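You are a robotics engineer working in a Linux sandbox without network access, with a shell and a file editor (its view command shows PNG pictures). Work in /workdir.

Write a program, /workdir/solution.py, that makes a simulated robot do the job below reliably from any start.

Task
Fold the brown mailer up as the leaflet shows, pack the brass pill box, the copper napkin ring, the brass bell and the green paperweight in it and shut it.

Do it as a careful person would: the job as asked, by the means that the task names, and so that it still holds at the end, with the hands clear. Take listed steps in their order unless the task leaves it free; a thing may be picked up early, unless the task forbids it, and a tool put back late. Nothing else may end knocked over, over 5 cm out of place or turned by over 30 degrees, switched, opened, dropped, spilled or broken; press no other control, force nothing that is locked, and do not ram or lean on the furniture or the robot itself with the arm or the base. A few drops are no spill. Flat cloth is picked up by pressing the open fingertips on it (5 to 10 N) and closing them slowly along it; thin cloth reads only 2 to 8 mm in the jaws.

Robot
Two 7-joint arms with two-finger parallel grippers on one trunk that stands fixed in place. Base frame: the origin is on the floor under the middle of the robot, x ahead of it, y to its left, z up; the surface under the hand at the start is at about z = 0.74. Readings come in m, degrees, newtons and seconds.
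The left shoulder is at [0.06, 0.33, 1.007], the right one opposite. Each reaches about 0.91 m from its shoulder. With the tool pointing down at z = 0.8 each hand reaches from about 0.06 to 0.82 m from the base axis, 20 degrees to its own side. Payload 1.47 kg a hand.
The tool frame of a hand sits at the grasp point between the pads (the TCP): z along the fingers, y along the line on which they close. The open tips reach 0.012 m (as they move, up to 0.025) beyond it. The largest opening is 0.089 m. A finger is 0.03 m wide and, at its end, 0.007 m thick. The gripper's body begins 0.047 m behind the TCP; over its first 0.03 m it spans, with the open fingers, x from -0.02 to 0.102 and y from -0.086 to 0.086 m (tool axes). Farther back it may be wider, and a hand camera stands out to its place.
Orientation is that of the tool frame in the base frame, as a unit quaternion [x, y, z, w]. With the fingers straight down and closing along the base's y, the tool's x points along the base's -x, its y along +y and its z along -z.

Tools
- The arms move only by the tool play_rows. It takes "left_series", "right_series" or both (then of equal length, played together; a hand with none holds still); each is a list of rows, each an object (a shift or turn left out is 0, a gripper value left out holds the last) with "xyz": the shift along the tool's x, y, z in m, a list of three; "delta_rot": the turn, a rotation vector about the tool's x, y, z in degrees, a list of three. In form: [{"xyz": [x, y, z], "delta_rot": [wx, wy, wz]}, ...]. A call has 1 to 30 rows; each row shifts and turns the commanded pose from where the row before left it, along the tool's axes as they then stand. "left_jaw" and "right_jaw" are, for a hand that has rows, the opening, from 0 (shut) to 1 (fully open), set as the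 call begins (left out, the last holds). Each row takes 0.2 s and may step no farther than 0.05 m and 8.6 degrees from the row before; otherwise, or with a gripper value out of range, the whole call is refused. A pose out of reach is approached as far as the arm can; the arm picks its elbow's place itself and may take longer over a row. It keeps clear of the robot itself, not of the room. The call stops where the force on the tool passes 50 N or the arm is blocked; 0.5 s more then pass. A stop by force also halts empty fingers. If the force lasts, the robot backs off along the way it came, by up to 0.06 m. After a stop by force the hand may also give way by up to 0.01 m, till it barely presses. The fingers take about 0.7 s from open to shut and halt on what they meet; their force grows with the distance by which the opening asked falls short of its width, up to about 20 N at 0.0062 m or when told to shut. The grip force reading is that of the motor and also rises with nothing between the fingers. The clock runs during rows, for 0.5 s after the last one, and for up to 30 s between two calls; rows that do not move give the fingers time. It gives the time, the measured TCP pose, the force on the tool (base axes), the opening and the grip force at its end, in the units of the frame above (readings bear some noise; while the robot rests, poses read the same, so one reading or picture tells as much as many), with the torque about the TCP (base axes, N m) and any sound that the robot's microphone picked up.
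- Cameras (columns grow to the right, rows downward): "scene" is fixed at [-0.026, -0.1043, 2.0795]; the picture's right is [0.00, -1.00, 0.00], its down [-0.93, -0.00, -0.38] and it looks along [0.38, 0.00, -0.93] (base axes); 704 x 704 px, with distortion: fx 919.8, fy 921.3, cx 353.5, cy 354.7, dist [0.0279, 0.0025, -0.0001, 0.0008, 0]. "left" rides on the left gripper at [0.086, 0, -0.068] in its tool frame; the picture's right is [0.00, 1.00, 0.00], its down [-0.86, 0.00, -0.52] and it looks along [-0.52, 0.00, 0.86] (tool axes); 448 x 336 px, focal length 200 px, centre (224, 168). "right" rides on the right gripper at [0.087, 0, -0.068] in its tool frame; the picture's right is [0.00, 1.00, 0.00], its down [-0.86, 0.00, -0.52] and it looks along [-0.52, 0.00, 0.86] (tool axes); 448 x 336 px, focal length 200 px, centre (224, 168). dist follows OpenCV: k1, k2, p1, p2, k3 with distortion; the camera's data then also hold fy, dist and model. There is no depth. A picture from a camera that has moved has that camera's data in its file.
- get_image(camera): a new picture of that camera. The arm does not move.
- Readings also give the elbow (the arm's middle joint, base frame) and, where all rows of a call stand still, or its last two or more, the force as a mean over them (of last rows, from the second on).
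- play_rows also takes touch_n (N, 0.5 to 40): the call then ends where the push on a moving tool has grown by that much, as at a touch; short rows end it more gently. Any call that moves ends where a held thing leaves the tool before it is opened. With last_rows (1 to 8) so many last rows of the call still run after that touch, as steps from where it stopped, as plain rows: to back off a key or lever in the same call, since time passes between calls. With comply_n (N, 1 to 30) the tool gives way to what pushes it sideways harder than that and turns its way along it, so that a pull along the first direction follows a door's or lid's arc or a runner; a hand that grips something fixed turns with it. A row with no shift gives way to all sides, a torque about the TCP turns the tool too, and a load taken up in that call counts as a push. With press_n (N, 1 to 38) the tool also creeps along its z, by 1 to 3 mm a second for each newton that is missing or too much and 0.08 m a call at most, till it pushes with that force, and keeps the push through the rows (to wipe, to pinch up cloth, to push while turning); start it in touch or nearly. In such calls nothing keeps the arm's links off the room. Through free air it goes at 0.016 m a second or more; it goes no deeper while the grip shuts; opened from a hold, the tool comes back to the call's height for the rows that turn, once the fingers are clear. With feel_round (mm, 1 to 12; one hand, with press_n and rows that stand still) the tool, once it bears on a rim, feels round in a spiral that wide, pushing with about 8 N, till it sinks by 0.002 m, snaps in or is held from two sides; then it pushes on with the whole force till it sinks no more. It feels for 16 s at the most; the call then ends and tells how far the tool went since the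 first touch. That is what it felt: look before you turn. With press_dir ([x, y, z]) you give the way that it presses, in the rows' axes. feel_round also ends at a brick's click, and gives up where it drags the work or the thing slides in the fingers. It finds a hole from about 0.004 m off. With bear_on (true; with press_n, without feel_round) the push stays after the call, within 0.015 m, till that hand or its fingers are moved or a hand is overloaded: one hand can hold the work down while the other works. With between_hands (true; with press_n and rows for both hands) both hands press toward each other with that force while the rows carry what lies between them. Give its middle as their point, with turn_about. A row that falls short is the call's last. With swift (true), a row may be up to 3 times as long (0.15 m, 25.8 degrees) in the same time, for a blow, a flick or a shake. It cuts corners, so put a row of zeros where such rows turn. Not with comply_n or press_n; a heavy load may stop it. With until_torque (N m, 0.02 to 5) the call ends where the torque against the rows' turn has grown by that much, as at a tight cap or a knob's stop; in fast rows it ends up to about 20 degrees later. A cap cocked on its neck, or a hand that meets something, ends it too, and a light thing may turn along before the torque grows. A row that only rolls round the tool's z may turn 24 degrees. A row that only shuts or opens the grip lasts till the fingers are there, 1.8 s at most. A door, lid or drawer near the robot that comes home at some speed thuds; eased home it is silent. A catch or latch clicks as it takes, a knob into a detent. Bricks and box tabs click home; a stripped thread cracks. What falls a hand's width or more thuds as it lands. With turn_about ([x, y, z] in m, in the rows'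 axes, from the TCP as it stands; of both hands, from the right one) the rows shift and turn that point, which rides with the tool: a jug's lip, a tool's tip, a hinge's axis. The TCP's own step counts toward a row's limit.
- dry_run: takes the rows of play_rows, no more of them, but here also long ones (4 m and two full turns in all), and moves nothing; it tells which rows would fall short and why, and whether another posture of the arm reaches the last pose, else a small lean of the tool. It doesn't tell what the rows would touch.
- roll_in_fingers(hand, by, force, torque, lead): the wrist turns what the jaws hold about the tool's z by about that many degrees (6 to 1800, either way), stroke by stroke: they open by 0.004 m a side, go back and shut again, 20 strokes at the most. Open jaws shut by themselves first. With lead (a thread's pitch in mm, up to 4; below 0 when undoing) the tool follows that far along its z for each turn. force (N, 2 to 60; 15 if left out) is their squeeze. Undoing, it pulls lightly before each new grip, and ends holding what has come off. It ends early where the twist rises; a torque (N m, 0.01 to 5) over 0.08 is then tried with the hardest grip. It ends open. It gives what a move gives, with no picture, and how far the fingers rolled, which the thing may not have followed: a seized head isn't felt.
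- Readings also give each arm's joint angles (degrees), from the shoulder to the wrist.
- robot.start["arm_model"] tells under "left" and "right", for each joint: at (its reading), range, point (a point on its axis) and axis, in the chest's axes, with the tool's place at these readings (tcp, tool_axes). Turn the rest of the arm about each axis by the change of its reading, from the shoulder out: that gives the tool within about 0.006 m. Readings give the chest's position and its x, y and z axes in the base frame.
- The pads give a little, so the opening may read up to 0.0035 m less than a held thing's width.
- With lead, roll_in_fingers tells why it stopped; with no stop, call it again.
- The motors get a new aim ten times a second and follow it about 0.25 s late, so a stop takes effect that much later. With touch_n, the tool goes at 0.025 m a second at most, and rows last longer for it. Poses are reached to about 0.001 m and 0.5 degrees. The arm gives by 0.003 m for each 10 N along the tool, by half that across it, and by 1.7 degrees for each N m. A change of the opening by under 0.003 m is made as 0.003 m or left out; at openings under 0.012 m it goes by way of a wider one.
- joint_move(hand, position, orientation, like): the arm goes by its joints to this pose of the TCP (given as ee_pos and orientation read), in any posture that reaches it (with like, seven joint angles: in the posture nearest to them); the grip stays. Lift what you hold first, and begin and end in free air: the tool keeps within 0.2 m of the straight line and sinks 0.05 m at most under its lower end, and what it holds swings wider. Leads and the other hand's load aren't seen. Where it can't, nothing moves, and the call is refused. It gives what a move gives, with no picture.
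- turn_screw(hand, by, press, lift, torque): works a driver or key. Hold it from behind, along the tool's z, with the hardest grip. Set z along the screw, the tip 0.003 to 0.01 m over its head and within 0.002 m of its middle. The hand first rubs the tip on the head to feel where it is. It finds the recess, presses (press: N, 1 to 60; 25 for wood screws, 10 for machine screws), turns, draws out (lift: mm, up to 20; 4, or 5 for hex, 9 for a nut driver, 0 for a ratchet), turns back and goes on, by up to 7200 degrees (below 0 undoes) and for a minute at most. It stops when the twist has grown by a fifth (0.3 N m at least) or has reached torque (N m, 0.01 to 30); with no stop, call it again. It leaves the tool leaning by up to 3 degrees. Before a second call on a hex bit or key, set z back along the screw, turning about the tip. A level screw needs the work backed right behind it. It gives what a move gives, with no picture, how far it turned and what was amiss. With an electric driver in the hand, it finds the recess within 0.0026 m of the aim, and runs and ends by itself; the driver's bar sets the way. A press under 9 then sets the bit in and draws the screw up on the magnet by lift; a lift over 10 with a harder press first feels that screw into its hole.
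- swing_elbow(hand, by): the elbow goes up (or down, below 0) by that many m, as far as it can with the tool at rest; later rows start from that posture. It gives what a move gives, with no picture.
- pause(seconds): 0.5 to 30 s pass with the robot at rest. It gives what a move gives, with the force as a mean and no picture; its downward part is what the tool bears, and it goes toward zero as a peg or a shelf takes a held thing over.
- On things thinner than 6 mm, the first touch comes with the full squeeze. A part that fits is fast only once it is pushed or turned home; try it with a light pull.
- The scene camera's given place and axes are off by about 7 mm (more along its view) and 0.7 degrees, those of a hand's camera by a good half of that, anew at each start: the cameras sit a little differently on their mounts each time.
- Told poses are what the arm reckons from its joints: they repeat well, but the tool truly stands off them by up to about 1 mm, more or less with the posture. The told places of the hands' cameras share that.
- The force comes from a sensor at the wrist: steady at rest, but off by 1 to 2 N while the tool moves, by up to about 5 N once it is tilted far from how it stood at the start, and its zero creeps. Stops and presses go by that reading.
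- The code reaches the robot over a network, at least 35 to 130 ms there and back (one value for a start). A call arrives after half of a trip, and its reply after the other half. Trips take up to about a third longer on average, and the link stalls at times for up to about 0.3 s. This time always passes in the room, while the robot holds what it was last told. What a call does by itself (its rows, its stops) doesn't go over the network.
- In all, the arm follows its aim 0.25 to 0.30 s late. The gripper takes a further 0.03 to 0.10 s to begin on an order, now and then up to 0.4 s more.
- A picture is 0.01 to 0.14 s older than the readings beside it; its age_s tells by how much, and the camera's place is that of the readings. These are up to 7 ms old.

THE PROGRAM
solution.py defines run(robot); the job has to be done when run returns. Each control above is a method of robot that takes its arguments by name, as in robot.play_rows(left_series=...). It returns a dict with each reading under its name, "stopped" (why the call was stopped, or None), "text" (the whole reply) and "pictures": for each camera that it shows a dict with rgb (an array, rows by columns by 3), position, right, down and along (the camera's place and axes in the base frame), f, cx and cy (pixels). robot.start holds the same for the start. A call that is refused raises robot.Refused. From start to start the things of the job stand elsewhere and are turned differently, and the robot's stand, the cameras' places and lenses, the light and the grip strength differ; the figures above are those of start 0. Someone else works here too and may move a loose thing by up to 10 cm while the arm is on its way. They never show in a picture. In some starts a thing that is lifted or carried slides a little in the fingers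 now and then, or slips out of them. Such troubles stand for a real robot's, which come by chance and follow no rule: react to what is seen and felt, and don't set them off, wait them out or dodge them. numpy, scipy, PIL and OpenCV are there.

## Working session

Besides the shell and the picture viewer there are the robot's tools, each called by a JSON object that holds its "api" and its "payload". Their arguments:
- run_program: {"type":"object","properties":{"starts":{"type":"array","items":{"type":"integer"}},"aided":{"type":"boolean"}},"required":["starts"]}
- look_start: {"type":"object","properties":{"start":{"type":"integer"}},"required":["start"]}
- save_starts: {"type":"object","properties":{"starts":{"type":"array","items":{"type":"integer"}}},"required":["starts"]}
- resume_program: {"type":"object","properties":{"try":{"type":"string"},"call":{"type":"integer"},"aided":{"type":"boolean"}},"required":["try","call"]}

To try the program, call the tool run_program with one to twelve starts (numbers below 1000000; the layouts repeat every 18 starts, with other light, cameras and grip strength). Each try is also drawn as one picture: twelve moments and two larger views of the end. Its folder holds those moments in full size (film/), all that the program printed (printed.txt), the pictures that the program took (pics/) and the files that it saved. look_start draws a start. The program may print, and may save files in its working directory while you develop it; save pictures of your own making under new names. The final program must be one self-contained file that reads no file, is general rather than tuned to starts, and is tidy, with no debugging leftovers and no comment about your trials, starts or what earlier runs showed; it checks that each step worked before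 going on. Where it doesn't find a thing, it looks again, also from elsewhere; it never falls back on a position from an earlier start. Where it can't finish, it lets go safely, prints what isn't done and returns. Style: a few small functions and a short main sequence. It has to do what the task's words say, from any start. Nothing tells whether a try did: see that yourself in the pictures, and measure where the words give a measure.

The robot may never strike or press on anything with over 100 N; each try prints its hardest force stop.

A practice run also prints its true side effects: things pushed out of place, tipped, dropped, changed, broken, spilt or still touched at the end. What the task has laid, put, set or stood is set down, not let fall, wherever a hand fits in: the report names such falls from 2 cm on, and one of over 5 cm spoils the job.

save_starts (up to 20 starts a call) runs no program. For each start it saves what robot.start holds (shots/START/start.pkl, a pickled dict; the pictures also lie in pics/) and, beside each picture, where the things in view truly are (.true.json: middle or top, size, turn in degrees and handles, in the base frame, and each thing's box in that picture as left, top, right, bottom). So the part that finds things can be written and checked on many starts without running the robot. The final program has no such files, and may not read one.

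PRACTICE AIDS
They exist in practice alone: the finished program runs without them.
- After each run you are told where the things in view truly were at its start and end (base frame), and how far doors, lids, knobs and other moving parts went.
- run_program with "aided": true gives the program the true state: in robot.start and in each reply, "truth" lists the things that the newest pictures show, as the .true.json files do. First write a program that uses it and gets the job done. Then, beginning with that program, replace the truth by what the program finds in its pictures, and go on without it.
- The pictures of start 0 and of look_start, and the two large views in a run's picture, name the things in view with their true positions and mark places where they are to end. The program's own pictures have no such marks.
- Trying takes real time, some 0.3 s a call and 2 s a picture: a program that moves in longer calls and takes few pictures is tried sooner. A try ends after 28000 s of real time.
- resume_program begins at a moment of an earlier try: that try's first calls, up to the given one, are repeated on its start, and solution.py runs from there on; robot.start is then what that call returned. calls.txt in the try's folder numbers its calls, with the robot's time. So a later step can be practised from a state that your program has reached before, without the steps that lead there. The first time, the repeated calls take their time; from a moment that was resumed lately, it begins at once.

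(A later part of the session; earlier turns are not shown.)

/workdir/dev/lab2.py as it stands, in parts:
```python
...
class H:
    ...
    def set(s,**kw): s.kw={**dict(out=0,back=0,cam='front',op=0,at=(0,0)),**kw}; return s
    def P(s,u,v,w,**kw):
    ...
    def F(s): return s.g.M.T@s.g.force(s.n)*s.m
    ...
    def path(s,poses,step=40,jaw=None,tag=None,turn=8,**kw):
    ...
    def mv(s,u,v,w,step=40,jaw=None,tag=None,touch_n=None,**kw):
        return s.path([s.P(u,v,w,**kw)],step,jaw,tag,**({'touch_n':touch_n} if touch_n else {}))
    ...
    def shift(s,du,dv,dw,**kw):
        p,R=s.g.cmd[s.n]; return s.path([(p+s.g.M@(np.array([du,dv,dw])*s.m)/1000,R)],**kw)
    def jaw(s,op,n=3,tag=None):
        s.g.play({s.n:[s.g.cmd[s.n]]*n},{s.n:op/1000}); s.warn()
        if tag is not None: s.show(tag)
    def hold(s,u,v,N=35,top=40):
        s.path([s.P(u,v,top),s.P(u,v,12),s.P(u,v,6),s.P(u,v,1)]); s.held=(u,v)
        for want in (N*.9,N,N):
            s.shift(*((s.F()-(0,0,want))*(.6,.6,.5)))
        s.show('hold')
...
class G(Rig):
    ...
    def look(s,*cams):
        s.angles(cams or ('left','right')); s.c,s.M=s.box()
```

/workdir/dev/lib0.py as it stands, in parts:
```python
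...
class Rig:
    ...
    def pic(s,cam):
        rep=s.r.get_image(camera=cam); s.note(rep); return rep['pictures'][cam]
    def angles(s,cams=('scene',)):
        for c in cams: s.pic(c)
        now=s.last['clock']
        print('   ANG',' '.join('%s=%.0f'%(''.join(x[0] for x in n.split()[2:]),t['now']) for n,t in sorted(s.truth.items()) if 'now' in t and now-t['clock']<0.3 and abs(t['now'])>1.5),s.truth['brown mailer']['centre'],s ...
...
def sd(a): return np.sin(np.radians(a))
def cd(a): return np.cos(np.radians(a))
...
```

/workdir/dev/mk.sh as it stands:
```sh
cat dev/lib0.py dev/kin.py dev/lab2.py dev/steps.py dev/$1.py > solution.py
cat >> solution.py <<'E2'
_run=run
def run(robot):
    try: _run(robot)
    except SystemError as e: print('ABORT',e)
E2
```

{"api": "resume_program", "payload": {"try": "040_start17", "call": 218, "aided": true}}

```text
start 17: the program ran to its end; ended at 245 s after 53 calls; force stops 0; side effects: order box is still touched; order box right inner is still touched; order box front is still touched; picture: runs/044_start17/film.png
truly, at the start (base frame, m): brown mailer middle [0.475, -0.036, 0.741], turned -85.0 degrees; brass pill box middle [0.407, 0.306, 0.751], turned 72.0 degrees; brown mailer inside top [0.479, -0.036, 0.743], turned -85.0 degrees; copper napkin ring middle [0.607, 0.298, 0.753], turned 92.0 degrees; brass bell middle [0.394, -0.298, 0.756], turned -61.0 degrees; green paperweight middle [0.634, -0.183, 0.749], turned 23.0 degrees; brown mailer left inner wall middle [0.459, 0.15, 0.741], turned to 0.0 degrees (shut 90.0, open 0.0); brown mailer left wall top middle [0.461, 0.118, 0.741], turned to 0.0 degrees (shut 90.0, open 0.0); brown mailer left outer wall middle [0.464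, 0.086, 0.741], turned to -0.0 degrees (shut 90.0, open 0.0); brown mailer left back ear middle [0.551, 0.087, 0.741], turned to 0.0 degrees (shut 90.0, open 0.0); brown mailer left front ear middle [0.378, 0.072, 0.741], turned to -0.0 degrees (shut 90.0, open 0.0); brown mailer right front ear middle [0.398, -0.16, 0.741], turned to -0.0 degrees (shut 90.0, open 0.0); brown mailer right wall top middle [0.488, -0.191, 0.741], turned to 0.0 degrees (shut 90.0, open 0.0); brown mailer right inner wall middle [0.491, -0.222, 0.741], turned to 0.0 degrees (shut 90.0, open 0.0); brown mailer right outer wall middle [0.485, -0.159, 0.741], turned to -0.0 degrees (shut 90.0, open 0.0); brown mailer left lid wing middle [0.641, 0.082, 0.741], turned to 0.0 degrees (shut 90.0, open 0.0)
truly, at the end (base frame, m): brown mailer middle [0.471, -0.054, 0.741], turned -95.0 degrees; brass pill box middle [0.407, 0.306, 0.751], turned 72.0 degrees; brown mailer inside top [0.475, -0.054, 0.743], turned -95.0 degrees; copper napkin ring middle [0.607, 0.298, 0.753], turned 92.0 degrees; brass bell middle [0.392, -0.377, 0.756], turned -60.0 degrees; green paperweight middle [0.634, -0.183, 0.749], turned 23.0 degrees; brown mailer right front ear middle [0.423, -0.14, 0.774], turned to 88.9 degrees (shut 90.0, open 0.0); brown mailer left back ear middle [0.519, 0.035, 0.774], turned to 82.4 degrees (shut 90.0, open 0.0); brown mailer left front ear middle [0.44, 0.044, 0.774], turned to 80.8 degrees (shut 90.0, open 0.0); brown mailer right inner wall middle [0.465, -0.122, 0.785], turned to 81.7 degrees (shut 90.0, open 0.0); brown mailer right wall top middle [0.462, -0.146, 0.802], turned to 51.9 degrees (shut 90.0, open 0.0); brown mailer front wall middle [0.406, -0.048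, 0.769], turned to 76.9 degrees (shut 90.0, open 0.0); brown mailer left outer wall middle [0.482, 0.068, 0.742], turned to 0.1 degrees (shut 90.0, open 0.0); brown mailer right outer wall middle [0.462, -0.148, 0.771], turned to 87.8 degrees (shut 90.0, open 0.0); brown mailer back wall middle [0.536, -0.06, 0.77], turned to 77.5 degrees (shut 90.0, open 0.0); brown mailer left lid wing middle [0.558, 0.04, 0.857], turned to 20.6 degrees (shut 90.0, open 0.0)
truly, parts that move: brown mailer left inner wall turns from 90 (shut) to 0 (open) degrees: 0 at the start, 0 to 0 on the way, 0 at the end; brown mailer left wall top turns from 90 (shut) to 0 (open) degrees: 0 at the start, 0 to 0 on the way, -0 at the end; brown mailer left outer wall turns from 90 (shut) to 0 (open) degrees: -0 at the start, -0 to 0.2 on the way, 0.1 at the end; brown mailer left back ear turns from 90 (shut) to 0 (open) degrees: 0 at the start, 0 to 111.8 on the way, 82.4 at the end; brown mailer left front ear turns from 90 (shut) to 0 (open) degrees: -0 at the start, -0 to 99.9 on the way, 80.8 at the end; brown mailer right front ear turns from 90 (shut) to 0 (open) degrees: -0 at the start, -0 to 89.5 on the way, 88.9 at the end; brown mailer right wall top turns from 90 (shut) to 0 (open) degrees: 0 at the start, 0 to 71 on the way, 51.9 at the end; brown mailer right inner wall turns from 90 (shut) to 0 (open) degrees: 0 at the start, 0 to 106.6 on the way, 81.7 at the end
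   ANG bw=92 fw=92 lbe=112 lfe=100 llw=21 rfe=90 riw=107 row=90 rwt=70 [0.481, -0.049, 0.741] -88.0 0
63 r [88.6 -0.6 63.3] F [-1.5 -4.5  8.4] op 0.0 t 224.0
     [89.6, 70.2, 105.9] tab u 82.61 w 3.08 T [-0.01 -0.1   0.  ] 21.6
59 r [88.7 -0.6 63. ] F [ 0.8 -8.4 17.7] op 0.0 t 224.9
     [89.6, 70.4, 105.7] tab u 82.60 w 3.06 T [-0.11 -0.15  0.02] 22.2
55 r [88.6 -0.5 62.9] F [  1.7 -11.9  25.5] op 0.0 t 225.8
     [89.6, 70.6, 105.5] tab u 82.60 w 3.04 T [-0.19 -0.15  0.02] 22.0
51 r [88.5  2.  62.5] F [  2.2 -10.8  32.5] op 0.0 t 226.6
     [89.6, 70.8, 105.3] tab u 82.59 w 3.01 T [-0.17 -0.15  0.04] 22.1
47 r [88.5  2.1 62.4] F [  2.9 -16.   43.1] op 0.0 t 227.5
     [89.6, 71.0, 105.1] tab u 82.58 w 2.99 T [-0.28 -0.14  0.03] 22.2
     [89.6, 69.9, 106.1] tab u 82.52 w 3.12 T [ 0.14 -0.07  0.01] 22.5
   resync left [-0.0011  0.002  -0.0034]
hold l [43.7  1.2  7.9] F [ 1.7 -2.4 30.8] op 0.0 t 235.6
-58 r [ 53.  -53.6  46.1] F [-3.7  8.4  0.7] op 0.0 t 238.4
     [87.9, 57.0, 81.9] tab u 49.21 w 20.48 T [ 0.23 -0.06 -0.13] 22.3
78.6
-61 r [ 53.6 -56.9  44.2] F [-3.5  8.  -1.3] op 0.0 t 239.3
     [87.9, 56.8, 82.5] tab u 49.53 w 20.22 T [ 0.26 -0.11 -0.09] 22.8
78.5
-64 r [ 53.2 -59.2  44.8] F [-3.1  8.8  0.4] op 0.0 t 240.2
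     [87.9, 56.0, 82.6] tab u 49.06 w 20.79 T [ 0.23 -0.08 -0.11] 23.0
78.3
-67 r [ 52.4 -62.5  45.9] F [-4.5  9.4  0.9] op 0.0 t 241.1
     [87.8, 54.8, 82.1] tab u 47.93 w 22.21 T [ 0.24 -0.1  -0.13] 22.8
78.0
-70 r [ 52.  -64.3  46.3] F [-4.8 11.   2.3] op 0.0 t 242.0
     [87.8, 54.1, 82.0] tab u 47.41 w 22.87 T [ 0.28 -0.08 -0.15] 22.8
77.7
-73 r [ 51.3 -66.8  47. ] F [-5.9 10.9  1.6] op 0.0 t 242.8
     [87.8, 53.4, 81.7] tab u 46.75 w 23.68 T [ 0.28 -0.07 -0.15] 22.4
77.5
-76 r [ 50.8 -68.8  47.6] F [-7.1 12.9  2.4] op 0.0 t 243.7
     [87.8, 52.7, 81.5] tab u 46.18 w 24.43 T [ 0.3  -0.   -0.17] 22.8
77.2
-79 r [ 50.7 -71.   48.2] F [-6.8 13.8  4.1] op 0.0 t 244.6
     [87.8, 51.9, 81.7] tab u 45.83 w 24.97 T [ 0.28  0.02 -0.16] 22.8
76.9
```

```bash
cd /workdir && cat >> dev/steps.py <<'E'
def fine(g,side='right'):
    for c in('left','right'): g.pic(c)
    a=[g.truth[f'brown mailer {side} '+n]['now'] for n in('outer wall','wall top','inner wall')]; s=np.cumsum(a)
    print('    ',a,'tab u %.2f w %.2f'%(93.2+cd(s)@[58,7,59],1.5+sd(s)@[58,7,59]),'T',(g.M.T@g.last[side+'_torque']).round(2),g.last[side+'_grip_force'])
E
cat > dev/e14.py <<'E'
def run(robot):
    g=G(robot); g.look('left','right')
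    B=g.R; A=g.L; cams=[A.n,B.n]
    B.set(cam='front',pad=(-1,0),op=18)
    B.path([B.P(77,0,7)]*2,jaw=18)
    for a in (5,7,8,9,10,11,12,13,14,16,18):
        B.path([B.P(77+38*sd(a),0,7+a/8,out=-a)],tag=a); fine(g)
    for a in (14,12,10,8,5):
        B.path([B.P(77+38*sd(a),0,7+a/8,out=-a)],tag=a); fine(g)
E
sh dev/mk.sh e14
```

```text
(no output)
```

{"api": "resume_program", "payload": {"try": "040_start17", "call": 218, "aided": true}}

```text
start 17: the program ran to its end; ended at 236 s after 51 calls; force stops 0; side effects: order box left front ear is still touched; order box left back ear is still touched; order box right side is still touched; picture: runs/045_start17/film.png
truly, at the start (base frame, m): brown mailer middle [0.475, -0.036, 0.741], turned -85.0 degrees; brass pill box middle [0.407, 0.306, 0.751], turned 72.0 degrees; brown mailer inside top [0.479, -0.036, 0.743], turned -85.0 degrees; copper napkin ring middle [0.607, 0.298, 0.753], turned 92.0 degrees; brass bell middle [0.394, -0.298, 0.756], turned -61.0 degrees; green paperweight middle [0.634, -0.183, 0.749], turned 23.0 degrees; brown mailer left inner wall middle [0.459, 0.15, 0.741], turned to 0.0 degrees (shut 90.0, open 0.0); brown mailer left wall top middle [0.461, 0.118, 0.741], turned to 0.0 degrees (shut 90.0, open 0.0); brown mailer left outer wall middle [0.464, 0.086, 0.741], turned to -0.0 degrees (shut 90.0, open 0.0); brown mailer left back ear middle [0.551, 0.087, 0.741], turned to 0.0 degrees (shut 90.0, open 0.0); brown mailer left front ear middle [0.378, 0.072, 0.741], turned to -0.0 degrees (shut 90.0, open 0.0); brown mailer right front ear middle [0.398, -0.16, 0.741], turned to -0.0 degrees (shut 90.0, open 0.0); brown mailer right wall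 top middle [0.488, -0.191, 0.741], turned to 0.0 degrees (shut 90.0, open 0.0); brown mailer right inner wall middle [0.491, -0.222, 0.741], turned to 0.0 degrees (shut 90.0, open 0.0); brown mailer right outer wall middle [0.485, -0.159, 0.741], turned to -0.0 degrees (shut 90.0, open 0.0); brown mailer left lid wing middle [0.641, 0.082, 0.741], turned to 0.0 degrees (shut 90.0, open 0.0)
truly, at the end (base frame, m): brown mailer middle [0.481, -0.049, 0.741], turned -88.0 degrees; brass pill box middle [0.407, 0.306, 0.751], turned 72.0 degrees; brown mailer inside top [0.485, -0.048, 0.743], turned -88.0 degrees; copper napkin ring middle [0.607, 0.298, 0.753], turned 92.0 degrees; brass bell middle [0.392, -0.377, 0.756], turned -60.0 degrees; green paperweight middle [0.634, -0.183, 0.749], turned 23.0 degrees; brown mailer right inner wall middle [0.483, -0.133, 0.773], turned to 105.6 degrees (shut 90.0, open 0.0); brown mailer right outer wall middle [0.484, -0.142, 0.771], turned to 89.6 degrees (shut 90.0, open 0.0); brown mailer right wall top middle [0.484, -0.139, 0.801], turned to 69.9 degrees (shut 90.0, open 0.0); brown mailer right front ear middle [0.451, -0.14, 0.769], turned to 89.5 degrees (shut 90.0, open 0.0); brown mailer left front ear middle [0.445, 0.035, 0.769], turned to 101.2 degrees (shut 90.0, open 0.0); brown mailer left back ear middle [0.513, 0.032, 0.769], turned to 113.3 degrees (shut 90.0, open 0.0); brown mailer left outer wall middle [0.477, 0.074, 0.742], turned to 0.9 degrees (shut 90.0, open 0.0); brown mailer left lid wing middle [0.531, 0.055, 0.858], turned to 20.6 degrees (shut 90.0, open 0.0); brown mailer front wall middle [0.422, -0.05, 0.77], turned to 90.6 degrees (shut 90.0, open 0.0); brown mailer back wall middle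 [0.54, -0.047, 0.771], turned to 89.9 degrees (shut 90.0, open 0.0)
truly, parts that move: brown mailer left inner wall turns from 90 (shut) to 0 (open) degrees: 0 at the start, 0 to 0 on the way, 0 at the end; brown mailer left wall top turns from 90 (shut) to 0 (open) degrees: 0 at the start, 0 to 0 on the way, -0 at the end; brown mailer left outer wall turns from 90 (shut) to 0 (open) degrees: -0 at the start, -0 to 1 on the way, 0.9 at the end; brown mailer left back ear turns from 90 (shut) to 0 (open) degrees: 0 at the start, 0 to 113.3 on the way, 113.3 at the end; brown mailer left front ear turns from 90 (shut) to 0 (open) degrees: -0 at the start, -0 to 101.2 on the way, 101.2 at the end; brown mailer right front ear turns from 90 (shut) to 0 (open) degrees: -0 at the start, -0 to 89.6 on the way, 89.5 at the end; brown mailer right wall top turns from 90 (shut) to 0 (open) degrees: 0 at the start, 0 to 69.9 on the way, 69.9 at the end; brown mailer right inner wall turns from 90 (shut) to 0 (open) degrees: 0 at the start, 0 to 110.7 on the way, 105.6 at the end
   ANG bw=92 fw=92 lbe=112 lfe=100 llw=21 rfe=90 riw=107 row=90 rwt=70 [0.481, -0.049, 0.741] -88.0 0
   resync right [-0.0006 -0.0012 -0.0034]
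5 r [80.7  0.1  8.3] F [ 0.7 -0.6 -0.4] op 18.0 t 221.0
     [89.7, 69.8, 106.5] tab u 82.83 w 3.09 T [ 0.1  -0.12  0.04] 0.0
7 r [81.5 -0.3  8.9] F [ 0.1 -0.7 -1. ] op 17.7 t 221.9
     [89.7, 69.8, 106.4] tab u 82.73 w 3.10 T [ 0.11 -0.1   0.03] 0.5
8 r [81.9 -0.2  8.9] F [ 0.1 -1.  -0.6] op 18.0 t 222.8
     [89.7, 69.6, 106.5] tab u 82.63 w 3.13 T [ 0.12 -0.07  0.03] 0.9
9 r [82.1 -0.4  8.8] F [ 0.2 -0.8 -0.6] op 18.8 t 223.6
     [89.8, 69.5, 106.7] tab u 82.74 w 3.12 T [ 0.05 -0.    0.02] 2.3
10 r [82.6 -0.4  8.8] F [-2.6 -1.5  0.9] op 19.1 t 224.5
     [89.8, 69.5, 106.8] tab u 82.84 w 3.11 T [0.02 0.01 0.04] 3.9
11 r [83.6 -0.   8.9] F [-1.4 -0.3 -0.1] op 19.1 t 225.4
     [89.8, 69.5, 107.5] tab u 83.56 w 3.07 T [0.03 0.03 0.05] 4.0
12 r [84.2  0.2  9.3] F [-0.  -0.8 -0.1] op 19.7 t 226.3
     [89.8, 69.5, 107.9] tab u 83.97 w 3.04 T [0.09 0.05 0.03] 3.8
13 r [84.6  0.2  9.4] F [-0.  -0.4  0. ] op 19.7 t 227.2
     [89.8, 69.5, 108.4] tab u 84.49 w 3.02 T [0.   0.07 0.03] 3.6
14 r [85.3  0.2  9.6] F [-1.5 -1.  -0.4] op 19.7 t 228.1
     [89.9, 69.3, 109.3] tab u 85.21 w 3.01 T [0.12 0.08 0.02] 4.5
16 r [86.6  0.1 10. ] F [ 0.1 -1.   0.3] op 19.1 t 228.9
     [90.0, 69.4, 110.6] tab u 86.65 w 2.96 T [0.05 0.16 0.03] 4.8
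18 r [87.5 -0.3 10.8] F [-2.3 -0.7  1.2] op 20.3 t 230.4
     [90.0, 69.4, 110.6] tab u 86.65 w 2.96 T [0.14 0.37 0.01] 7.8
14 r [86.2 -0.4  9.7] F [-1.5 -0.4  0. ] op 18.0 t 231.4
     [90.0, 69.3, 110.7] tab u 86.65 w 2.97 T [ 0.1  -0.04  0.02] 1.4
12 r [84.9  0.5  8.8] F [ 0.8 -0.2  0.1] op 18.0 t 232.2
     [90.0, 69.0, 110.0] tab u 85.64 w 3.02 T [ 0.06 -0.03  0.04] 1.7
10 r [83.  -0.7  8.9] F [ 0.6  0.1 -0.2] op 18.0 t 233.1
     [89.9, 69.0, 108.4] tab u 83.99 w 3.09 T [ 0.09 -0.06  0.  ] 1.2
8 r [82.  -0.5  8.6] F [ 0.3 -0.1 -0.2] op 17.7 t 234.0
     [89.8, 69.4, 107.0] tab u 82.95 w 3.12 T [ 0.12 -0.05  0.05] 1.5
   stopped: stopped in row 1 (right hand): the held thing left the tool; the commanded pose is now the
5 r [79.8  0.2  8.2] F [ 0.2 -0.5 -0.2] op 17.7 t 235.4
     [89.6, 69.9, 105.6] tab u 82.01 w 3.17 T [ 0.12 -0.09  0.02] 0.4
```

```bash
cd /workdir && cat > dev/e14.py <<'E'
def run(robot):
    g=G(robot); g.look('left','right')
    B=g.R; A=g.L; cams=[A.n,B.n]
    B.set(cam='front',pad=(1,0))
    B.path([B.P(97,0,14,op=18)]*2,jaw=18)
    B.set(cam='front',pad=(1,0),back=-34)
    B.path([B.P(97,30,28,op=18)],tag='lean'); fine(g)
    B.path([B.P(94.5,30,28,op=10)]*2,jaw=10,tag='narrow'); fine(g)
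    for w in (25,22,19,16,13,10,7,4):
        B.path([B.P(94.5,30,w,op=10)],tag=w); fine(g)
        if B.F()[2]>35: break
    B.jaw(24); fine(g)
    B.path([B.P(101,30,30,op=24)]); fine(g)
E
sh dev/mk.sh e14
```

```text
(no output)
```

{"api": "resume_program", "payload": {"try": "040_start17", "call": 218, "aided": true}}

```text
start 17: the program ran to its end; ended at 234 s after 39 calls; force stops 0; side effects: order box left front ear is still touched; order box left back ear is still touched; order box right roll is still touched; picture: runs/046_start17/film.png
truly, at the start (base frame, m): brown mailer middle [0.475, -0.036, 0.741], turned -85.0 degrees; brass pill box middle [0.407, 0.306, 0.751], turned 72.0 degrees; brown mailer inside top [0.479, -0.036, 0.743], turned -85.0 degrees; copper napkin ring middle [0.607, 0.298, 0.753], turned 92.0 degrees; brass bell middle [0.394, -0.298, 0.756], turned -61.0 degrees; green paperweight middle [0.634, -0.183, 0.749], turned 23.0 degrees; brown mailer left inner wall middle [0.459, 0.15, 0.741], turned to 0.0 degrees (shut 90.0, open 0.0); brown mailer left wall top middle [0.461, 0.118, 0.741], turned to 0.0 degrees (shut 90.0, open 0.0); brown mailer left outer wall middle [0.464, 0.086, 0.741], turned to -0.0 degrees (shut 90.0, open 0.0); brown mailer left back ear middle [0.551, 0.087, 0.741], turned to 0.0 degrees (shut 90.0, open 0.0); brown mailer left front ear middle [0.378, 0.072, 0.741], turned to -0.0 degrees (shut 90.0, open 0.0); brown mailer right front ear middle [0.398, -0.16, 0.741], turned to -0.0 degrees (shut 90.0, open 0.0); brown mailer right wall top middle [0.488, -0.191, 0.741], turned to 0.0 degrees (shut 90.0, open 0.0); brown mailer right inner wall middle [0.491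, -0.222, 0.741], turned to 0.0 degrees (shut 90.0, open 0.0); brown mailer right outer wall middle [0.485, -0.159, 0.741], turned to -0.0 degrees (shut 90.0, open 0.0); brown mailer left lid wing middle [0.641, 0.082, 0.741], turned to 0.0 degrees (shut 90.0, open 0.0)
truly, at the end (base frame, m): brown mailer middle [0.481, -0.051, 0.741], turned -88.0 degrees; brass pill box middle [0.407, 0.306, 0.751], turned 72.0 degrees; brown mailer inside top [0.485, -0.051, 0.743], turned -88.0 degrees; copper napkin ring middle [0.607, 0.298, 0.753], turned 92.0 degrees; brass bell middle [0.392, -0.377, 0.756], turned -60.0 degrees; green paperweight middle [0.634, -0.183, 0.749], turned 23.0 degrees; brown mailer right inner wall middle [0.484, -0.136, 0.773], turned to 105.5 degrees (shut 90.0, open 0.0); brown mailer right outer wall middle [0.484, -0.144, 0.771], turned to 89.6 degrees (shut 90.0, open 0.0); brown mailer right wall top middle [0.484, -0.141, 0.801], turned to 70.5 degrees (shut 90.0, open 0.0); brown mailer left front ear middle [0.446, 0.034, 0.769], turned to 98.6 degrees (shut 90.0, open 0.0); brown mailer left back ear middle [0.512, 0.031, 0.769], turned to 110.4 degrees (shut 90.0, open 0.0); brown mailer right front ear middle [0.452, -0.142, 0.769], turned to 89.5 degrees (shut 90.0, open 0.0); brown mailer left outer wall middle [0.477, 0.072, 0.742], turned to 0.3 degrees (shut 90.0, open 0.0); brown mailer left lid wing middle [0.527, 0.053, 0.858], turned to 20.6 degrees (shut 90.0, open 0.0); brown mailer right lid wing middle [0.541, -0.152, 0.858], turned to 0.3 degrees (shut 90.0, open 0.0); brown mailer back wall middle [0.539, -0.049, 0.771], turned to 91.5 degrees (shut 90.0, open 0.0)
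truly, parts that move: brown mailer left inner wall turns from 90 (shut) to 0 (open) degrees: 0 at the start, 0 to 0 on the way, 0 at the end; brown mailer left wall top turns from 90 (shut) to 0 (open) degrees: 0 at the start, 0 to 0 on the way, -0 at the end; brown mailer left outer wall turns from 90 (shut) to 0 (open) degrees: -0 at the start, -0 to 0.3 on the way, 0.3 at the end; brown mailer left back ear turns from 90 (shut) to 0 (open) degrees: 0 at the start, 0 to 111.8 on the way, 110.4 at the end; brown mailer left front ear turns from 90 (shut) to 0 (open) degrees: -0 at the start, -0 to 99.9 on the way, 98.6 at the end; brown mailer right front ear turns from 90 (shut) to 0 (open) degrees: -0 at the start, -0 to 89.6 on the way, 89.5 at the end; brown mailer right wall top turns from 90 (shut) to 0 (open) degrees: 0 at the start, 0 to 70.5 on the way, 70.5 at the end; brown mailer right inner wall turns from 90 (shut) to 0 (open) degrees: 0 at the start, 0 to 108.2 on the way, 105.5 at the end
   ANG bw=92 fw=92 lbe=112 lfe=100 llw=21 rfe=90 riw=107 row=90 rwt=70 [0.481, -0.049, 0.741] -88.0 0
lean r [98.2 28.7 25.5] F [-0.1 -0.7 -0.1] op 17.7 t 221.9
     [89.7, 69.8, 106.4] tab u 82.73 w 3.10 T [ 0.09 -0.04 -0.02] 0.2
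narrow r [94.7 29.1 25.3] F [-2.  -1.1  0. ] op 11.3 t 223.0
     [89.8, 69.6, 107.9] tab u 84.07 w 3.03 T [ 0.1  -0.07 -0.06] 4.7
25 r [94.7 29.7 24.7] F [-2.7 -2.4  4.9] op 11.3 t 223.9
     [89.8, 69.6, 108.0] tab u 84.17 w 3.02 T [ 0.06  0.01 -0.02] 4.0
22 r [94.7 29.5 22.4] F [-1.9 -0.5  5.9] op 11.3 t 224.8
     [89.8, 69.6, 108.1] tab u 84.28 w 3.02 T [ 0.07 -0.01 -0.02] 4.5
19 r [94.6 29.8 19.5] F [-2.6 -1.   7.9] op 11.3 t 225.7
     [89.8, 69.6, 108.2] tab u 84.38 w 3.01 T [ 0.04 -0.02 -0.04] 4.4
16 r [94.5 29.8 19. ] F [-2.  -1.9 12.6] op 11.3 t 226.5
     [89.8, 69.6, 108.2] tab u 84.38 w 3.01 T [-0.15 -0.01 -0.03] 3.9
13 r [94.6 29.4 18.4] F [-2.8 -4.1 20.1] op 11.3 t 227.4
     [89.8, 69.6, 108.2] tab u 84.38 w 3.01 T [-0.46 -0.05 -0.09] 4.4
10 r [94.5 29.3 18.1] F [-2.4 -4.6 25. ] op 11.3 t 228.3
     [89.8, 69.6, 108.2] tab u 84.38 w 3.01 T [-0.72 -0.07 -0.1 ] 4.2
7 r [94.5 29.2 17.8] F [-2.2 -7.2 31.2] op 11.3 t 229.2
     [89.8, 69.6, 108.1] tab u 84.28 w 3.02 T [-0.94 -0.09 -0.12] 4.5
4 r [94.5 29.1 17.6] F [-1.8 -9.8 37.4] op 11.3 t 230.1
     [89.8, 69.6, 108.1] tab u 84.28 w 3.02 T [-1.2  -0.11 -0.12] 4.3
   resync right [-0.0012 -0.0019  0.0142]
     [89.7, 69.6, 106.3] tab u 82.43 w 3.15 T [ 0.06 -0.07  0.  ] 0.0
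     [89.6, 69.6, 105.5] tab u 81.61 w 3.24 T [-0.67  0.04  0.05] 0.0
```

```bash
cd /workdir && sed -i "s/    print('    ',a,'tab/    print('    ',a,[round(g.last['clock']-g.truth[f'brown mailer {side} '+n]['clock']) for n in('outer wall','wall top','inner wall')],'tab/" dev/steps.py && cat > dev/e14.py <<'E'
def run(robot):
    g=G(robot); g.look('left','right')
    B=g.R; A=g.L; cams=[A.n,B.n]
    B.set(cam='front',pad=(1,0))
    B.path([B.P(97,0,14,op=18)]*2,jaw=18)
    B.set(cam='front',pad=(1,0),back=-30)
    B.path([B.P(97,25,24,op=18)],tag='lean'); fine(g)
    B.path([B.P(95,25,16,op=18),B.P(95,25,7,op=18)],tag='press'); fine(g)
    for op in (13,10,7,4,0):
        B.path([B.P(95,25,7,op=10)]*3,jaw=op,tag=op); fine(g)
    for w in (4,1,-2):
        B.path([B.P(95,25,w,op=10)],tag=w); fine(g)
    B.path([B.P(95,25,7,op=10)])
    B.path([B.P(101,25,7,op=24)]*2,jaw=24,tag='open'); fine(g)
    B.path([B.P(101,25,30,op=24)]); fine(g)
E
sh dev/mk.sh e14
```

```text
(no output)
```

{"api": "resume_program", "payload": {"try": "040_start17", "call": 218, "aided": true}}

```text
start 17: the program ran to its end; ended at 231 s after 22 calls; force stops 1, the hardest at 54 N; side effects: order box left front ear is still touched; order box left back ear is still touched; order box right side is still touched; order box right roll is still touched; order box right inner is still touched; picture: runs/047_start17/film.png
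truly, at the start (base frame, m): brown mailer middle [0.475, -0.036, 0.741], turned -85.0 degrees; brass pill box middle [0.407, 0.306, 0.751], turned 72.0 degrees; brown mailer inside top [0.479, -0.036, 0.743], turned -85.0 degrees; copper napkin ring middle [0.607, 0.298, 0.753], turned 92.0 degrees; brass bell middle [0.394, -0.298, 0.756], turned -61.0 degrees; green paperweight middle [0.634, -0.183, 0.749], turned 23.0 degrees; brown mailer left inner wall middle [0.459, 0.15, 0.741], turned to 0.0 degrees (shut 90.0, open 0.0); brown mailer left wall top middle [0.461, 0.118, 0.741], turned to 0.0 degrees (shut 90.0, open 0.0); brown mailer left outer wall middle [0.464, 0.086, 0.741], turned to -0.0 degrees (shut 90.0, open 0.0); brown mailer left back ear middle [0.551, 0.087, 0.741], turned to 0.0 degrees (shut 90.0, open 0.0); brown mailer left front ear middle [0.378, 0.072, 0.741], turned to -0.0 degrees (shut 90.0, open 0.0); brown mailer right front ear middle [0.398, -0.16, 0.741], turned to -0.0 degrees (shut 90.0, open 0.0); brown mailer right wall top middle [0.488, -0.191, 0.741], turned to 0.0 degrees (shut 90.0, open 0.0); brown mailer right inner wall middle [0.491, -0.222, 0.741], turned to 0.0 degrees (shut 90.0, open 0.0); brown mailer right outer wall middle [0.485, -0.159, 0.741], turned to -0.0 degrees (shut 90.0, open 0.0); brown mailer left lid wing middle [0.641, 0.082, 0.741], turned to 0.0 degrees (shut 90.0, open 0.0)
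truly, at the end (base frame, m): brown mailer middle [0.479, -0.054, 0.742], turned -88.0 degrees; brass pill box middle [0.407, 0.306, 0.751], turned 72.0 degrees; brown mailer inside top [0.483, -0.054, 0.743], turned -88.0 degrees; copper napkin ring middle [0.607, 0.298, 0.753], turned 92.0 degrees; brass bell middle [0.392, -0.377, 0.756], turned -60.0 degrees; green paperweight middle [0.634, -0.183, 0.749], turned 23.0 degrees; brown mailer right outer wall middle [0.483, -0.147, 0.771], turned to 89.6 degrees (shut 90.0, open 0.0); brown mailer right inner wall middle [0.483, -0.141, 0.771], turned to 87.5 degrees (shut 90.0, open 0.0); brown mailer right wall top middle [0.483, -0.144, 0.799], turned to 93.0 degrees (shut 90.0, open 0.0); brown mailer left back ear middle [0.509, 0.033, 0.769], turned to 99.8 degrees (shut 90.0, open 0.0); brown mailer right front ear middle [0.449, -0.145, 0.771], turned to 89.5 degrees (shut 90.0, open 0.0); brown mailer left front ear middle [0.442, 0.034, 0.771], turned to 90.9 degrees (shut 90.0, open 0.0); brown mailer left outer wall middle [0.474, 0.069, 0.742], turned to 0.1 degrees (shut 90.0, open 0.0); brown mailer left lid wing middle [0.527, 0.051, 0.858], turned to 16.5 degrees (shut 90.0, open 0.0); brown mailer left wall top middle [0.473, 0.101, 0.742], turned to -0.0 degrees (shut 90.0, open 0.0); brown mailer right lid wing middle [0.541, -0.155, 0.858], turned to 0.3 degrees (shut 90.0, open 0.0)
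truly, parts that move: brown mailer left inner wall turns from 90 (shut) to 0 (open) degrees: 0 at the start, 0 to 0 on the way, 0 at the end; brown mailer left wall top turns from 90 (shut) to 0 (open) degrees: 0 at the start, 0 to 0 on the way, -0 at the end; brown mailer left outer wall turns from 90 (shut) to 0 (open) degrees: -0 at the start, -0 to 0.2 on the way, 0.1 at the end; brown mailer left back ear turns from 90 (shut) to 0 (open) degrees: 0 at the start, 0 to 111.8 on the way, 99.8 at the end; brown mailer left front ear turns from 90 (shut) to 0 (open) degrees: -0 at the start, -0 to 99.9 on the way, 90.9 at the end; brown mailer right front ear turns from 90 (shut) to 0 (open) degrees: -0 at the start, -0 to 89.6 on the way, 89.5 at the end; brown mailer right wall top turns from 90 (shut) to 0 (open) degrees: 0 at the start, 0 to 93 on the way, 93 at the end; brown mailer right inner wall turns from 90 (shut) to 0 (open) degrees: 0 at the start, 0 to 109.8 on the way, 87.5 at the end
   ANG bw=92 fw=92 lbe=112 lfe=100 llw=21 rfe=90 riw=107 row=90 rwt=70 [0.481, -0.049, 0.741] -88.0 0
lean r [99.1 24.6 21.5] F [-0.8 -0.8  0. ] op 17.7 t 222.4
     [89.7, 69.8, 106.4] [0, 0, 0] tab u 82.73 w 3.10 T [ 0.12 -0.12 -0.05] 0.2
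press r [96.2 25.6 13.5] F [-0.2 -2.2 30.3] op 17.7 t 223.5
     [89.6, 70.7, 105.4] [0, 0, 0] tab u 82.59 w 3.02 T [-1.27 -0.1   0.18] 0.0
13 r [94.  25.2 13.2] F [-10.4  11.1  34.7] op 13.6 t 224.8
     [89.5, 70.7, 105.4] [0, 1, 0] tab u 82.59 w 3.04 T [-1.83 -0.63 -0.7 ] 3.0
10 r [95.6 22.8 13.4] F [-8.2 -0.8 28.9] op 13.6 t 226.2
     [89.6, 70.7, 106.1] [0, 3, 0] tab u 83.31 w 2.97 T [-0.49 -0.89 -0.33] 12.9
7 r [98.5 24.2 13.6] F [ 3.5  1.6 36.3] op 11.9 t 227.6
     [89.8, 70.7, 107.8] [0, 4, 0] tab u 85.05 w 2.86 T [-1.15 -0.5   0.31] 14.5
4 r [100.   22.5  13.2] F [ 5.5 -5.1 41.8] op 11.3 t 228.8
     [89.9, 70.7, 109.8] [0, 5, 0] tab u 87.11 w 2.83 T [-2.54  0.01  1.21] 27.5
   stopped: stopped in row 3 (right hand): the force on the tool passed its limit at 54 N (the reading
ABORT force
```

```bash
cd /workdir && tail -3 runs/047_start17/calls.txt && cat > dev/e14.py <<'E'
def run(robot):
    print(robot.start['text'][:400],robot.start['text'][-400:]); print(list(robot.start))
    g=G(robot); g.look('left','right')
    B=g.R; A=g.L; cams=[A.n,B.n]
    B.set(cam='front',pad=(1,0),back=-30)
    B.path([B.P(101,25,30,op=24)]*2,jaw=24); fine(g)
    B.path([B.P(101,0,90,op=24,back=0)]); fine(g); B.jaw(0)
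    A.set(cam='out',op=24); A.path([A.P(72,3,60),A.P(120,-10,100)]); A.jaw(0); g.look('left','right'); A.set(cam='out',out=20); A.hold(45,0,30)
    B.set(cam='out',out=5,back=-10); B.path([B.P(55,-40,75),B.P(55,-40,45)])
    for v in range(-58,-82,-6):
        B.mv(55,v,45,tag=v); fine(g); print(g.truth['brown mailer front wall']['now'])
E
sh dev/mk.sh e14
```

```text
238 228.9 s get_image
239 228.9 s get_image
240 230.6 s play_rows
```

{"api": "resume_program", "payload": {"try": "047_start17", "call": 240, "aided": true}}

```text
start 17: the program ran to its end; ended at 250 s after 30 calls; force stops 1, the hardest at 54 N; side effects: order box is still touched; order box front is still touched; picture: runs/048_start17/film.png
truly, at the start (base frame, m): brown mailer middle [0.475, -0.036, 0.741], turned -85.0 degrees; brass pill box middle [0.407, 0.306, 0.751], turned 72.0 degrees; brown mailer inside top [0.479, -0.036, 0.743], turned -85.0 degrees; copper napkin ring middle [0.607, 0.298, 0.753], turned 92.0 degrees; brass bell middle [0.394, -0.298, 0.756], turned -61.0 degrees; green paperweight middle [0.634, -0.183, 0.749], turned 23.0 degrees; brown mailer left inner wall middle [0.459, 0.15, 0.741], turned to 0.0 degrees (shut 90.0, open 0.0); brown mailer left wall top middle [0.461, 0.118, 0.741], turned to 0.0 degrees (shut 90.0, open 0.0); brown mailer left outer wall middle [0.464, 0.086, 0.741], turned to -0.0 degrees (shut 90.0, open 0.0); brown mailer left back ear middle [0.551, 0.087, 0.741], turned to 0.0 degrees (shut 90.0, open 0.0); brown mailer left front ear middle [0.378, 0.072, 0.741], turned to -0.0 degrees (shut 90.0, open 0.0); brown mailer right front ear middle [0.398, -0.16, 0.741], turned to -0.0 degrees (shut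 90.0, open 0.0); brown mailer right wall top middle [0.488, -0.191, 0.741], turned to 0.0 degrees (shut 90.0, open 0.0); brown mailer right inner wall middle [0.491, -0.222, 0.741], turned to 0.0 degrees (shut 90.0, open 0.0); brown mailer right outer wall middle [0.485, -0.159, 0.741], turned to -0.0 degrees (shut 90.0, open 0.0); brown mailer left lid wing middle [0.641, 0.082, 0.741], turned to 0.0 degrees (shut 90.0, open 0.0)
truly, at the end (base frame, m): brown mailer middle [0.47, -0.056, 0.741], turned -98.0 degrees; brass pill box middle [0.407, 0.306, 0.751], turned 72.0 degrees; brown mailer inside top [0.474, -0.057, 0.743], turned -98.0 degrees; copper napkin ring middle [0.607, 0.298, 0.753], turned 92.0 degrees; brass bell middle [0.392, -0.377, 0.756], turned -60.0 degrees; green paperweight middle [0.634, -0.183, 0.749], turned 23.0 degrees; brown mailer left back ear middle [0.516, 0.032, 0.769], turned to 82.4 degrees (shut 90.0, open 0.0); brown mailer left front ear middle [0.447, 0.042, 0.772], turned to 80.8 degrees (shut 90.0, open 0.0); brown mailer right front ear middle [0.422, -0.14, 0.772], turned to 89.5 degrees (shut 90.0, open 0.0); brown mailer right wall top middle [0.457, -0.145, 0.799], turned to 91.2 degrees (shut 90.0, open 0.0); brown mailer front wall middle [0.409, -0.047, 0.77], turned to 84.2 degrees (shut 90.0, open 0.0); brown mailer left outer wall middle [0.487, 0.065, 0.742], turned to 0.0 degrees (shut 90.0, open 0.0); brown mailer right inner wall middle [0.458, -0.142, 0.771], turned to 88.1 degrees (shut 90.0, open 0.0); brown mailer right outer wall middle [0.457, -0.149, 0.771], turned to 89.5 degrees (shut 90.0, open 0.0); brown mailer back wall middle [0.529, -0.064, 0.771], turned to 89.8 degrees (shut 90.0, open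 0.0); brown mailer left wall top middle [0.492, 0.097, 0.742], turned to -0.0 degrees (shut 90.0, open 0.0)
truly, parts that move: brown mailer left inner wall turns from 90 (shut) to 0 (open) degrees: 0 at the start, 0 to 0 on the way, 0 at the end; brown mailer left wall top turns from 90 (shut) to 0 (open) degrees: 0 at the start, 0 to 0 on the way, -0 at the end; brown mailer left outer wall turns from 90 (shut) to 0 (open) degrees: -0 at the start, -0 to 0.2 on the way, 0 at the end; brown mailer left back ear turns from 90 (shut) to 0 (open) degrees: 0 at the start, 0 to 111.8 on the way, 82.4 at the end; brown mailer left front ear turns from 90 (shut) to 0 (open) degrees: -0 at the start, -0 to 99.9 on the way, 80.8 at the end; brown mailer right front ear turns from 90 (shut) to 0 (open) degrees: -0 at the start, -0 to 89.6 on the way, 89.5 at the end; brown mailer right wall top turns from 90 (shut) to 0 (open) degrees: 0 at the start, 0 to 93 on the way, 91.2 at the end; brown mailer right inner wall turns from 90 (shut) to 0 (open) degrees: 0 at the start, 0 to 109.8 on the way, 88.1 at the end
clock: 230.6
left_ee_pos: [0.4769, 0.0259, 0.8011]
left_orientation: [0.696, 0.713, 0.026, 0.082]
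left_ft_force: [-0.4, 0.4, 3.2]
left_mean force: [1.27, -0.19, 4.63]
left_torque: [0.0, 0.06, 0.0]
left_opening: 0.0249
left_grip_force: 0.0
left_joint angles: [45.4, 18.4, -8.7, 127.2, 2.4, 24.9, 126.6]
left_elbow: [0.1649, 0.235, 1.2689]
right_ee_pos: [0.4956, -0.1432, 0.7731]
right_orientation: [-0 ints allow a turn about the tool's z of: [130.0, -320.0]
chest position: [-0.0001, 0.0004, 1.007]
chest axes: [[1.0, 0.0001, 0.0002], [-0.0001, 1.0, -0.0002], [-0.0002, 0.0002, 1.0]]
heard: click, click
stops so far: 1, the hardest at 54 N
stopped in row 3 (right hand): the force on the tool passed its limit at 54 N (the readings are from after the stop); the commanded pose is now the measured one
['stopped', 'text', 'clock', 'left_ee_pos', 'left_orientation', 'left_ft_force', 'left_mean force', 'left_torque', 'left_opening', 'left_grip_force', 'left_joint angles', 'left_elbow', 'right_ee_pos', 'right_orientation', 'right_ft_force', 'right_mean force', 'right_torque', 'right_opening', 'right_grip_force', 'right_joint angles', 'right_elbow', "right joints allow a turn about the tool's z of", 'chest position', 'chest axes', 'heard', 'stops so far', 'stopped in row 3 (right hand)', 'truth', 'pictures', 'arm_model']
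   ANG bw=91 fw=87 lbe=100 lfe=91 llw=16 rfe=90 riw=88 row=90 rwt=93 [0.479, -0.054, 0.742] -88.0 0
     [89.5, 91.8, 87.5] [0, 0, 0] tab u 85.47 w 0.35 T [ 0.08 -0.09 -0.03] 0.0
     [89.5, 91.8, 87.5] [0, 0, 0] tab u 85.47 w 0.35 T [ 0.09 -0.1   0.02] 0.0
   ANG lbe=83 lfe=81 llw=16 rfe=90 riw=88 row=90 rwt=92 [0.483, -0.052, 0.741] -90.0 0
hold l [43.9  2.2  7.8] F [-0.2 -1.2 28.3] op 0.0 t 242.8
-58 r [ 50.9 -52.4  47.8] F [-2.7  8.4  1.2] op 0.0 t 247.6
     [89.5, 91.7, 87.6] [0, 0, 0] tab u 85.47 w 0.36 T [ 0.18 -0.06 -0.11] 20.5
84.5
-64 r [ 49.8 -57.2  48.8] F [-4.8 10.3  3.8] op 0.0 t 248.5
     [89.5, 91.7, 87.6] [0, 0, 0] tab u 85.47 w 0.36 T [ 0.23 -0.04 -0.16] 19.9
84.4
-70 r [ 48.8 -62.4  49.8] F [-5.9 11.4  4.3] op 0.0 t 249.4
     [89.5, 91.7, 87.6] [0, 0, 0] tab u 85.47 w 0.36 T [ 0.21 -0.03 -0.19] 20.5
84.3
-76 r [ 48.  -67.3  50.3] F [-6.6 14.   5.8] op 0.0 t 250.3
     [89.5, 91.2, 88.1] [0, 0, 0] tab u 85.47 w 0.43 T [ 0.23  0.02 -0.2 ] 19.4
84.2
```

```bash
cd /workdir && cat > dev/e14.py <<'E'
def run(robot):
    g=G(robot); g.look('left','right')
    B=g.R; A=g.L; cams=[A.n,B.n]
    B.set(cam='front',pad=(1,0))
    B.path([B.P(97,0,14,op=18)]*2,jaw=18)
    B.set(cam='front',back=-30,op=10)
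    B.path([B.P(90,25,24)],tag='lean'); fine(g)
    for w in (12,9,6,3,0):
        B.path([B.P(90,25,16)]*2)
        B.path([B.P(90,25,16)]*3,jaw=6,tag='sq'); fine(g)
        B.path([B.P(90,25,w)],tag=w); fine(g)
        h=g.last['text']
        B.path([B.P(90,25,w)]*2,jaw=14,tag='open'); fine(g)
        if 'click' in h+g.last['text']: break
    B.path([B.P(90,25,30)]); fine(g)
E
sh dev/mk.sh e14
```

```text
(no output)
```

{"api": "resume_program", "payload": {"try": "040_start17", "call": 218, "aided": true}}

```text
start 17: the program ran to its end; ended at 253 s after 59 calls; force stops 0; side effects: order box left front ear is still touched; order box left back ear is still touched; order box right side is still touched; order box left dust is still touched; picture: runs/049_start17/film.png
truly, at the start (base frame, m): brown mailer middle [0.475, -0.036, 0.741], turned -85.0 degrees; brass pill box middle [0.407, 0.306, 0.751], turned 72.0 degrees; brown mailer inside top [0.479, -0.036, 0.743], turned -85.0 degrees; copper napkin ring middle [0.607, 0.298, 0.753], turned 92.0 degrees; brass bell middle [0.394, -0.298, 0.756], turned -61.0 degrees; green paperweight middle [0.634, -0.183, 0.749], turned 23.0 degrees; brown mailer left inner wall middle [0.459, 0.15, 0.741], turned to 0.0 degrees (shut 90.0, open 0.0); brown mailer left wall top middle [0.461, 0.118, 0.741], turned to 0.0 degrees (shut 90.0, open 0.0); brown mailer left outer wall middle [0.464, 0.086, 0.741], turned to -0.0 degrees (shut 90.0, open 0.0); brown mailer left back ear middle [0.551, 0.087, 0.741], turned to 0.0 degrees (shut 90.0, open 0.0); brown mailer left front ear middle [0.378, 0.072, 0.741], turned to -0.0 degrees (shut 90.0, open 0.0); brown mailer right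 front ear middle [0.398, -0.16, 0.741], turned to -0.0 degrees (shut 90.0, open 0.0); brown mailer right wall top middle [0.488, -0.191, 0.741], turned to 0.0 degrees (shut 90.0, open 0.0); brown mailer right inner wall middle [0.491, -0.222, 0.741], turned to 0.0 degrees (shut 90.0, open 0.0); brown mailer right outer wall middle [0.485, -0.159, 0.741], turned to -0.0 degrees (shut 90.0, open 0.0); brown mailer left lid wing middle [0.641, 0.082, 0.741], turned to 0.0 degrees (shut 90.0, open 0.0)
truly, at the end (base frame, m): brown mailer middle [0.478, -0.052, 0.742], turned -88.0 degrees; brass pill box middle [0.407, 0.306, 0.751], turned 72.0 degrees; brown mailer inside top [0.482, -0.052, 0.743], turned -88.0 degrees; copper napkin ring middle [0.607, 0.298, 0.753], turned 92.0 degrees; brass bell middle [0.392, -0.377, 0.756], turned -60.0 degrees; green paperweight middle [0.634, -0.183, 0.749], turned 23.0 degrees; brown mailer right wall top middle [0.481, -0.142, 0.8], turned to 92.6 degrees (shut 90.0, open 0.0); brown mailer right inner wall middle [0.481, -0.138, 0.772], turned to 86.7 degrees (shut 90.0, open 0.0); brown mailer right outer wall middle [0.481, -0.146, 0.772], turned to 89.6 degrees (shut 90.0, open 0.0); brown mailer left back ear middle [0.509, 0.031, 0.769], turned to 108.3 degrees (shut 90.0, open 0.0); brown mailer left front ear middle [0.442, 0.034, 0.77], turned to 95.8 degrees (shut 90.0, open 0.0); brown mailer right front ear middle [0.448, -0.143, 0.771], turned to 89.5 degrees (shut 90.0, open 0.0); brown mailer left outer wall middle [0.474, 0.07, 0.742], turned to 0.3 degrees (shut 90.0, open 0.0); brown mailer left lid wing middle [0.526, 0.052, 0.858], turned to 18.1 degrees (shut 90.0, open 0.0); brown mailer right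 lid wing middle [0.54, -0.153, 0.859], turned to 0.3 degrees (shut 90.0, open 0.0); brown mailer left wall top middle [0.473, 0.103, 0.742], turned to -0.0 degrees (shut 90.0, open 0.0)
truly, parts that move: brown mailer left inner wall turns from 90 (shut) to 0 (open) degrees: 0 at the start, 0 to 0 on the way, 0 at the end; brown mailer left wall top turns from 90 (shut) to 0 (open) degrees: 0 at the start, 0 to 0 on the way, -0 at the end; brown mailer left outer wall turns from 90 (shut) to 0 (open) degrees: -0 at the start, -0 to 0.3 on the way, 0.3 at the end; brown mailer left back ear turns from 90 (shut) to 0 (open) degrees: 0 at the start, 0 to 111.8 on the way, 108.3 at the end; brown mailer left front ear turns from 90 (shut) to 0 (open) degrees: -0 at the start, -0 to 99.9 on the way, 95.8 at the end; brown mailer right front ear turns from 90 (shut) to 0 (open) degrees: -0 at the start, -0 to 89.6 on the way, 89.5 at the end; brown mailer right wall top turns from 90 (shut) to 0 (open) degrees: 0 at the start, 0 to 92.6 on the way, 92.6 at the end; brown mailer right inner wall turns from 90 (shut) to 0 (open) degrees: 0 at the start, 0 to 110.6 on the way, 86.7 at the end
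   ANG bw=92 fw=92 lbe=112 lfe=100 llw=21 rfe=90 riw=107 row=90 rwt=70 [0.481, -0.049, 0.741] -88.0 0
lean r [91.1 23.6 21.3] F [-0.8 -0.6  0. ] op 17.7 t 221.8
     [89.7, 69.8, 106.4] [0, 0, 0] tab u 82.73 w 3.10 T [ 0.08 -0.09 -0.04] 0.2
sq r [90.6 24.1 14.8] F [-2.2 -1.6  9.2] op 9.6 t 224.8
     [90.0, 69.4, 110.6] [0, 0, 0] tab u 86.65 w 2.96 T [-0.15 -0.2  -0.13] 15.0
12 r [90.6 24.2 14.9] F [-1.4 -3.  17.6] op 9.6 t 225.7
     [90.0, 69.4, 110.6] [0, 1, 0] tab u 86.65 w 2.96 T [-0.26 -0.25 -0.1 ] 14.5
open r [90.7 24.  15. ] F [-1.2  0.2  2.7] op 13.6 t 227.8
     [89.9, 69.4, 108.4] [0, 3, 0] tab u 84.39 w 3.02 T [-0.   -0.03 -0.02] 0.4
sq r [90.8 23.5 14.4] F [-1.7 -1.6  7.6] op 9.3 t 230.4
     [90.0, 69.4, 110.5] [0, 6, 0] tab u 86.54 w 2.96 T [-0.13 -0.08 -0.09] 14.1
9 r [90.8 23.5 14.3] F [-1.1 -5.1 27.3] op 9.3 t 231.3
     [90.0, 69.4, 110.5] [0, 6, 0] tab u 86.54 w 2.96 T [-0.51 -0.17 -0.1 ] 13.6
open r [90.9 23.  14.3] F [-2.   0.8  4.7] op 13.6 t 233.8
     [89.8, 69.4, 108.2] [0, 9, 0] tab u 84.18 w 3.05 T [-0.14 -0.08 -0.07] 0.6
sq r [91.  23.1 14.1] F [-3.2  0.6 13.3] op 9.3 t 236.3
     [89.9, 69.4, 110.4] [0, 12, 0] tab u 86.44 w 2.98 T [-0.56 -0.21 -0.19] 17.1
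6 r [91.  23.3 14. ] F [ 0.1 -4.6 33. ] op 9.6 t 237.2
     [89.9, 69.4, 110.2] [0, 12, 0] tab u 86.24 w 2.98 T [-0.24 -0.25  0.28] 17.2
open r [91.  22.5 13.9] F [-1.8  0.6  4.3] op 14.8 t 239.7
     [89.8, 69.5, 107.5] [0, 0, 0] tab u 83.56 w 3.07 T [-0.1  -0.06 -0.05] 0.7
sq r [91.1 23.1 14.3] F [-1.8 -1.3  8.4] op 9.3 t 242.2
     [89.9, 69.6, 110.4] [0, 0, 0] tab u 86.64 w 2.95 T [-0.16 -0.08 -0.06] 14.6
3 r [91.  23.2 14. ] F [ 0.4 -9.9 39.3] op 9.6 t 243.1
     [89.9, 69.6, 110.2] [0, 1, 0] tab u 86.44 w 2.95 T [-0.85 -0.28 -0.15] 14.0
open r [91.3 22.1 14.1] F [-1.9  0.8  4.2] op 13.6 t 245.6
     [89.8, 69.6, 108.0] [0, 3, 0] tab u 84.17 w 3.02 T [-0.11 -0.07 -0.06] 0.2
sq r [91.3 22.8 14.2] F [-2.2 -1.5 11.9] op 9.3 t 248.1
     [90.0, 69.6, 110.4] [0, 6, 0] tab u 86.64 w 2.94 T [-0.46 -0.14 -0.05] 18.7
     ! heard: click, click
0 r [91.6 22.6 12.4] F [ 3.5 -4.5 42.6] op 9.6 t 249.1
     [89.7, 69.6, 92.3] [0, 7, 0] tab u 68.33 w 5.99 T [-2.35 -0.3   0.84] 20.3
open r [93.6 20.  11.2] F [-3.7 -0.1 10.7] op 13.6 t 251.2
     [89.5, 69.6, 87.2] [0, 9, 0] tab u 63.45 w 7.97 T [-0.43 -0.22 -0.17] 0.1
     [89.6, 92.6, 86.7] [0, 0, 0] tab u 85.48 w 0.24 T [ 0.12 -0.13 -0.06] 0.8
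```

```bash
cd /workdir && cat > dev/e14.py <<'E'
def run(robot):
    g=G(robot); g.look('left','right')
    B=g.R; A=g.L; cams=[A.n,B.n]
    A.shift(0,0,1.5,tag='loosen'); g.angles(cams)
    B.set(cam='front',op=10)
    B.path([B.P(90,0,8)]*2,jaw=16); fine(g)
    B.path([B.P(90,0,8)]*3,jaw=8,tag='sq'); fine(g)
    B.path([B.P(90,0,8)]*2,jaw=16); fine(g)
    B.path([B.P(90,0,14)]*3,jaw=8,tag='sq'); fine(g)
    B.path([B.P(90,0,4)],step=3,tag='rub'); fine(g)
    B.path([B.P(90,0,14)]*2,jaw=16); fine(g)
    B.set(cam='front',back=-30,op=10)
    B.path([B.P(90,25,24)],tag='lean'); fine(g)
    B.path([B.P(90,25,19)]*3,jaw=8,tag='sq'); fine(g)
    for w in (15,12,9,6):
        B.path([B.P(90,25,w)],tag=w); fine(g)
    B.path([B.P(90,25,30)],jaw=20); fine(g); g.angles(cams)
E
sh dev/mk.sh e14
```

```text
(no output)
```

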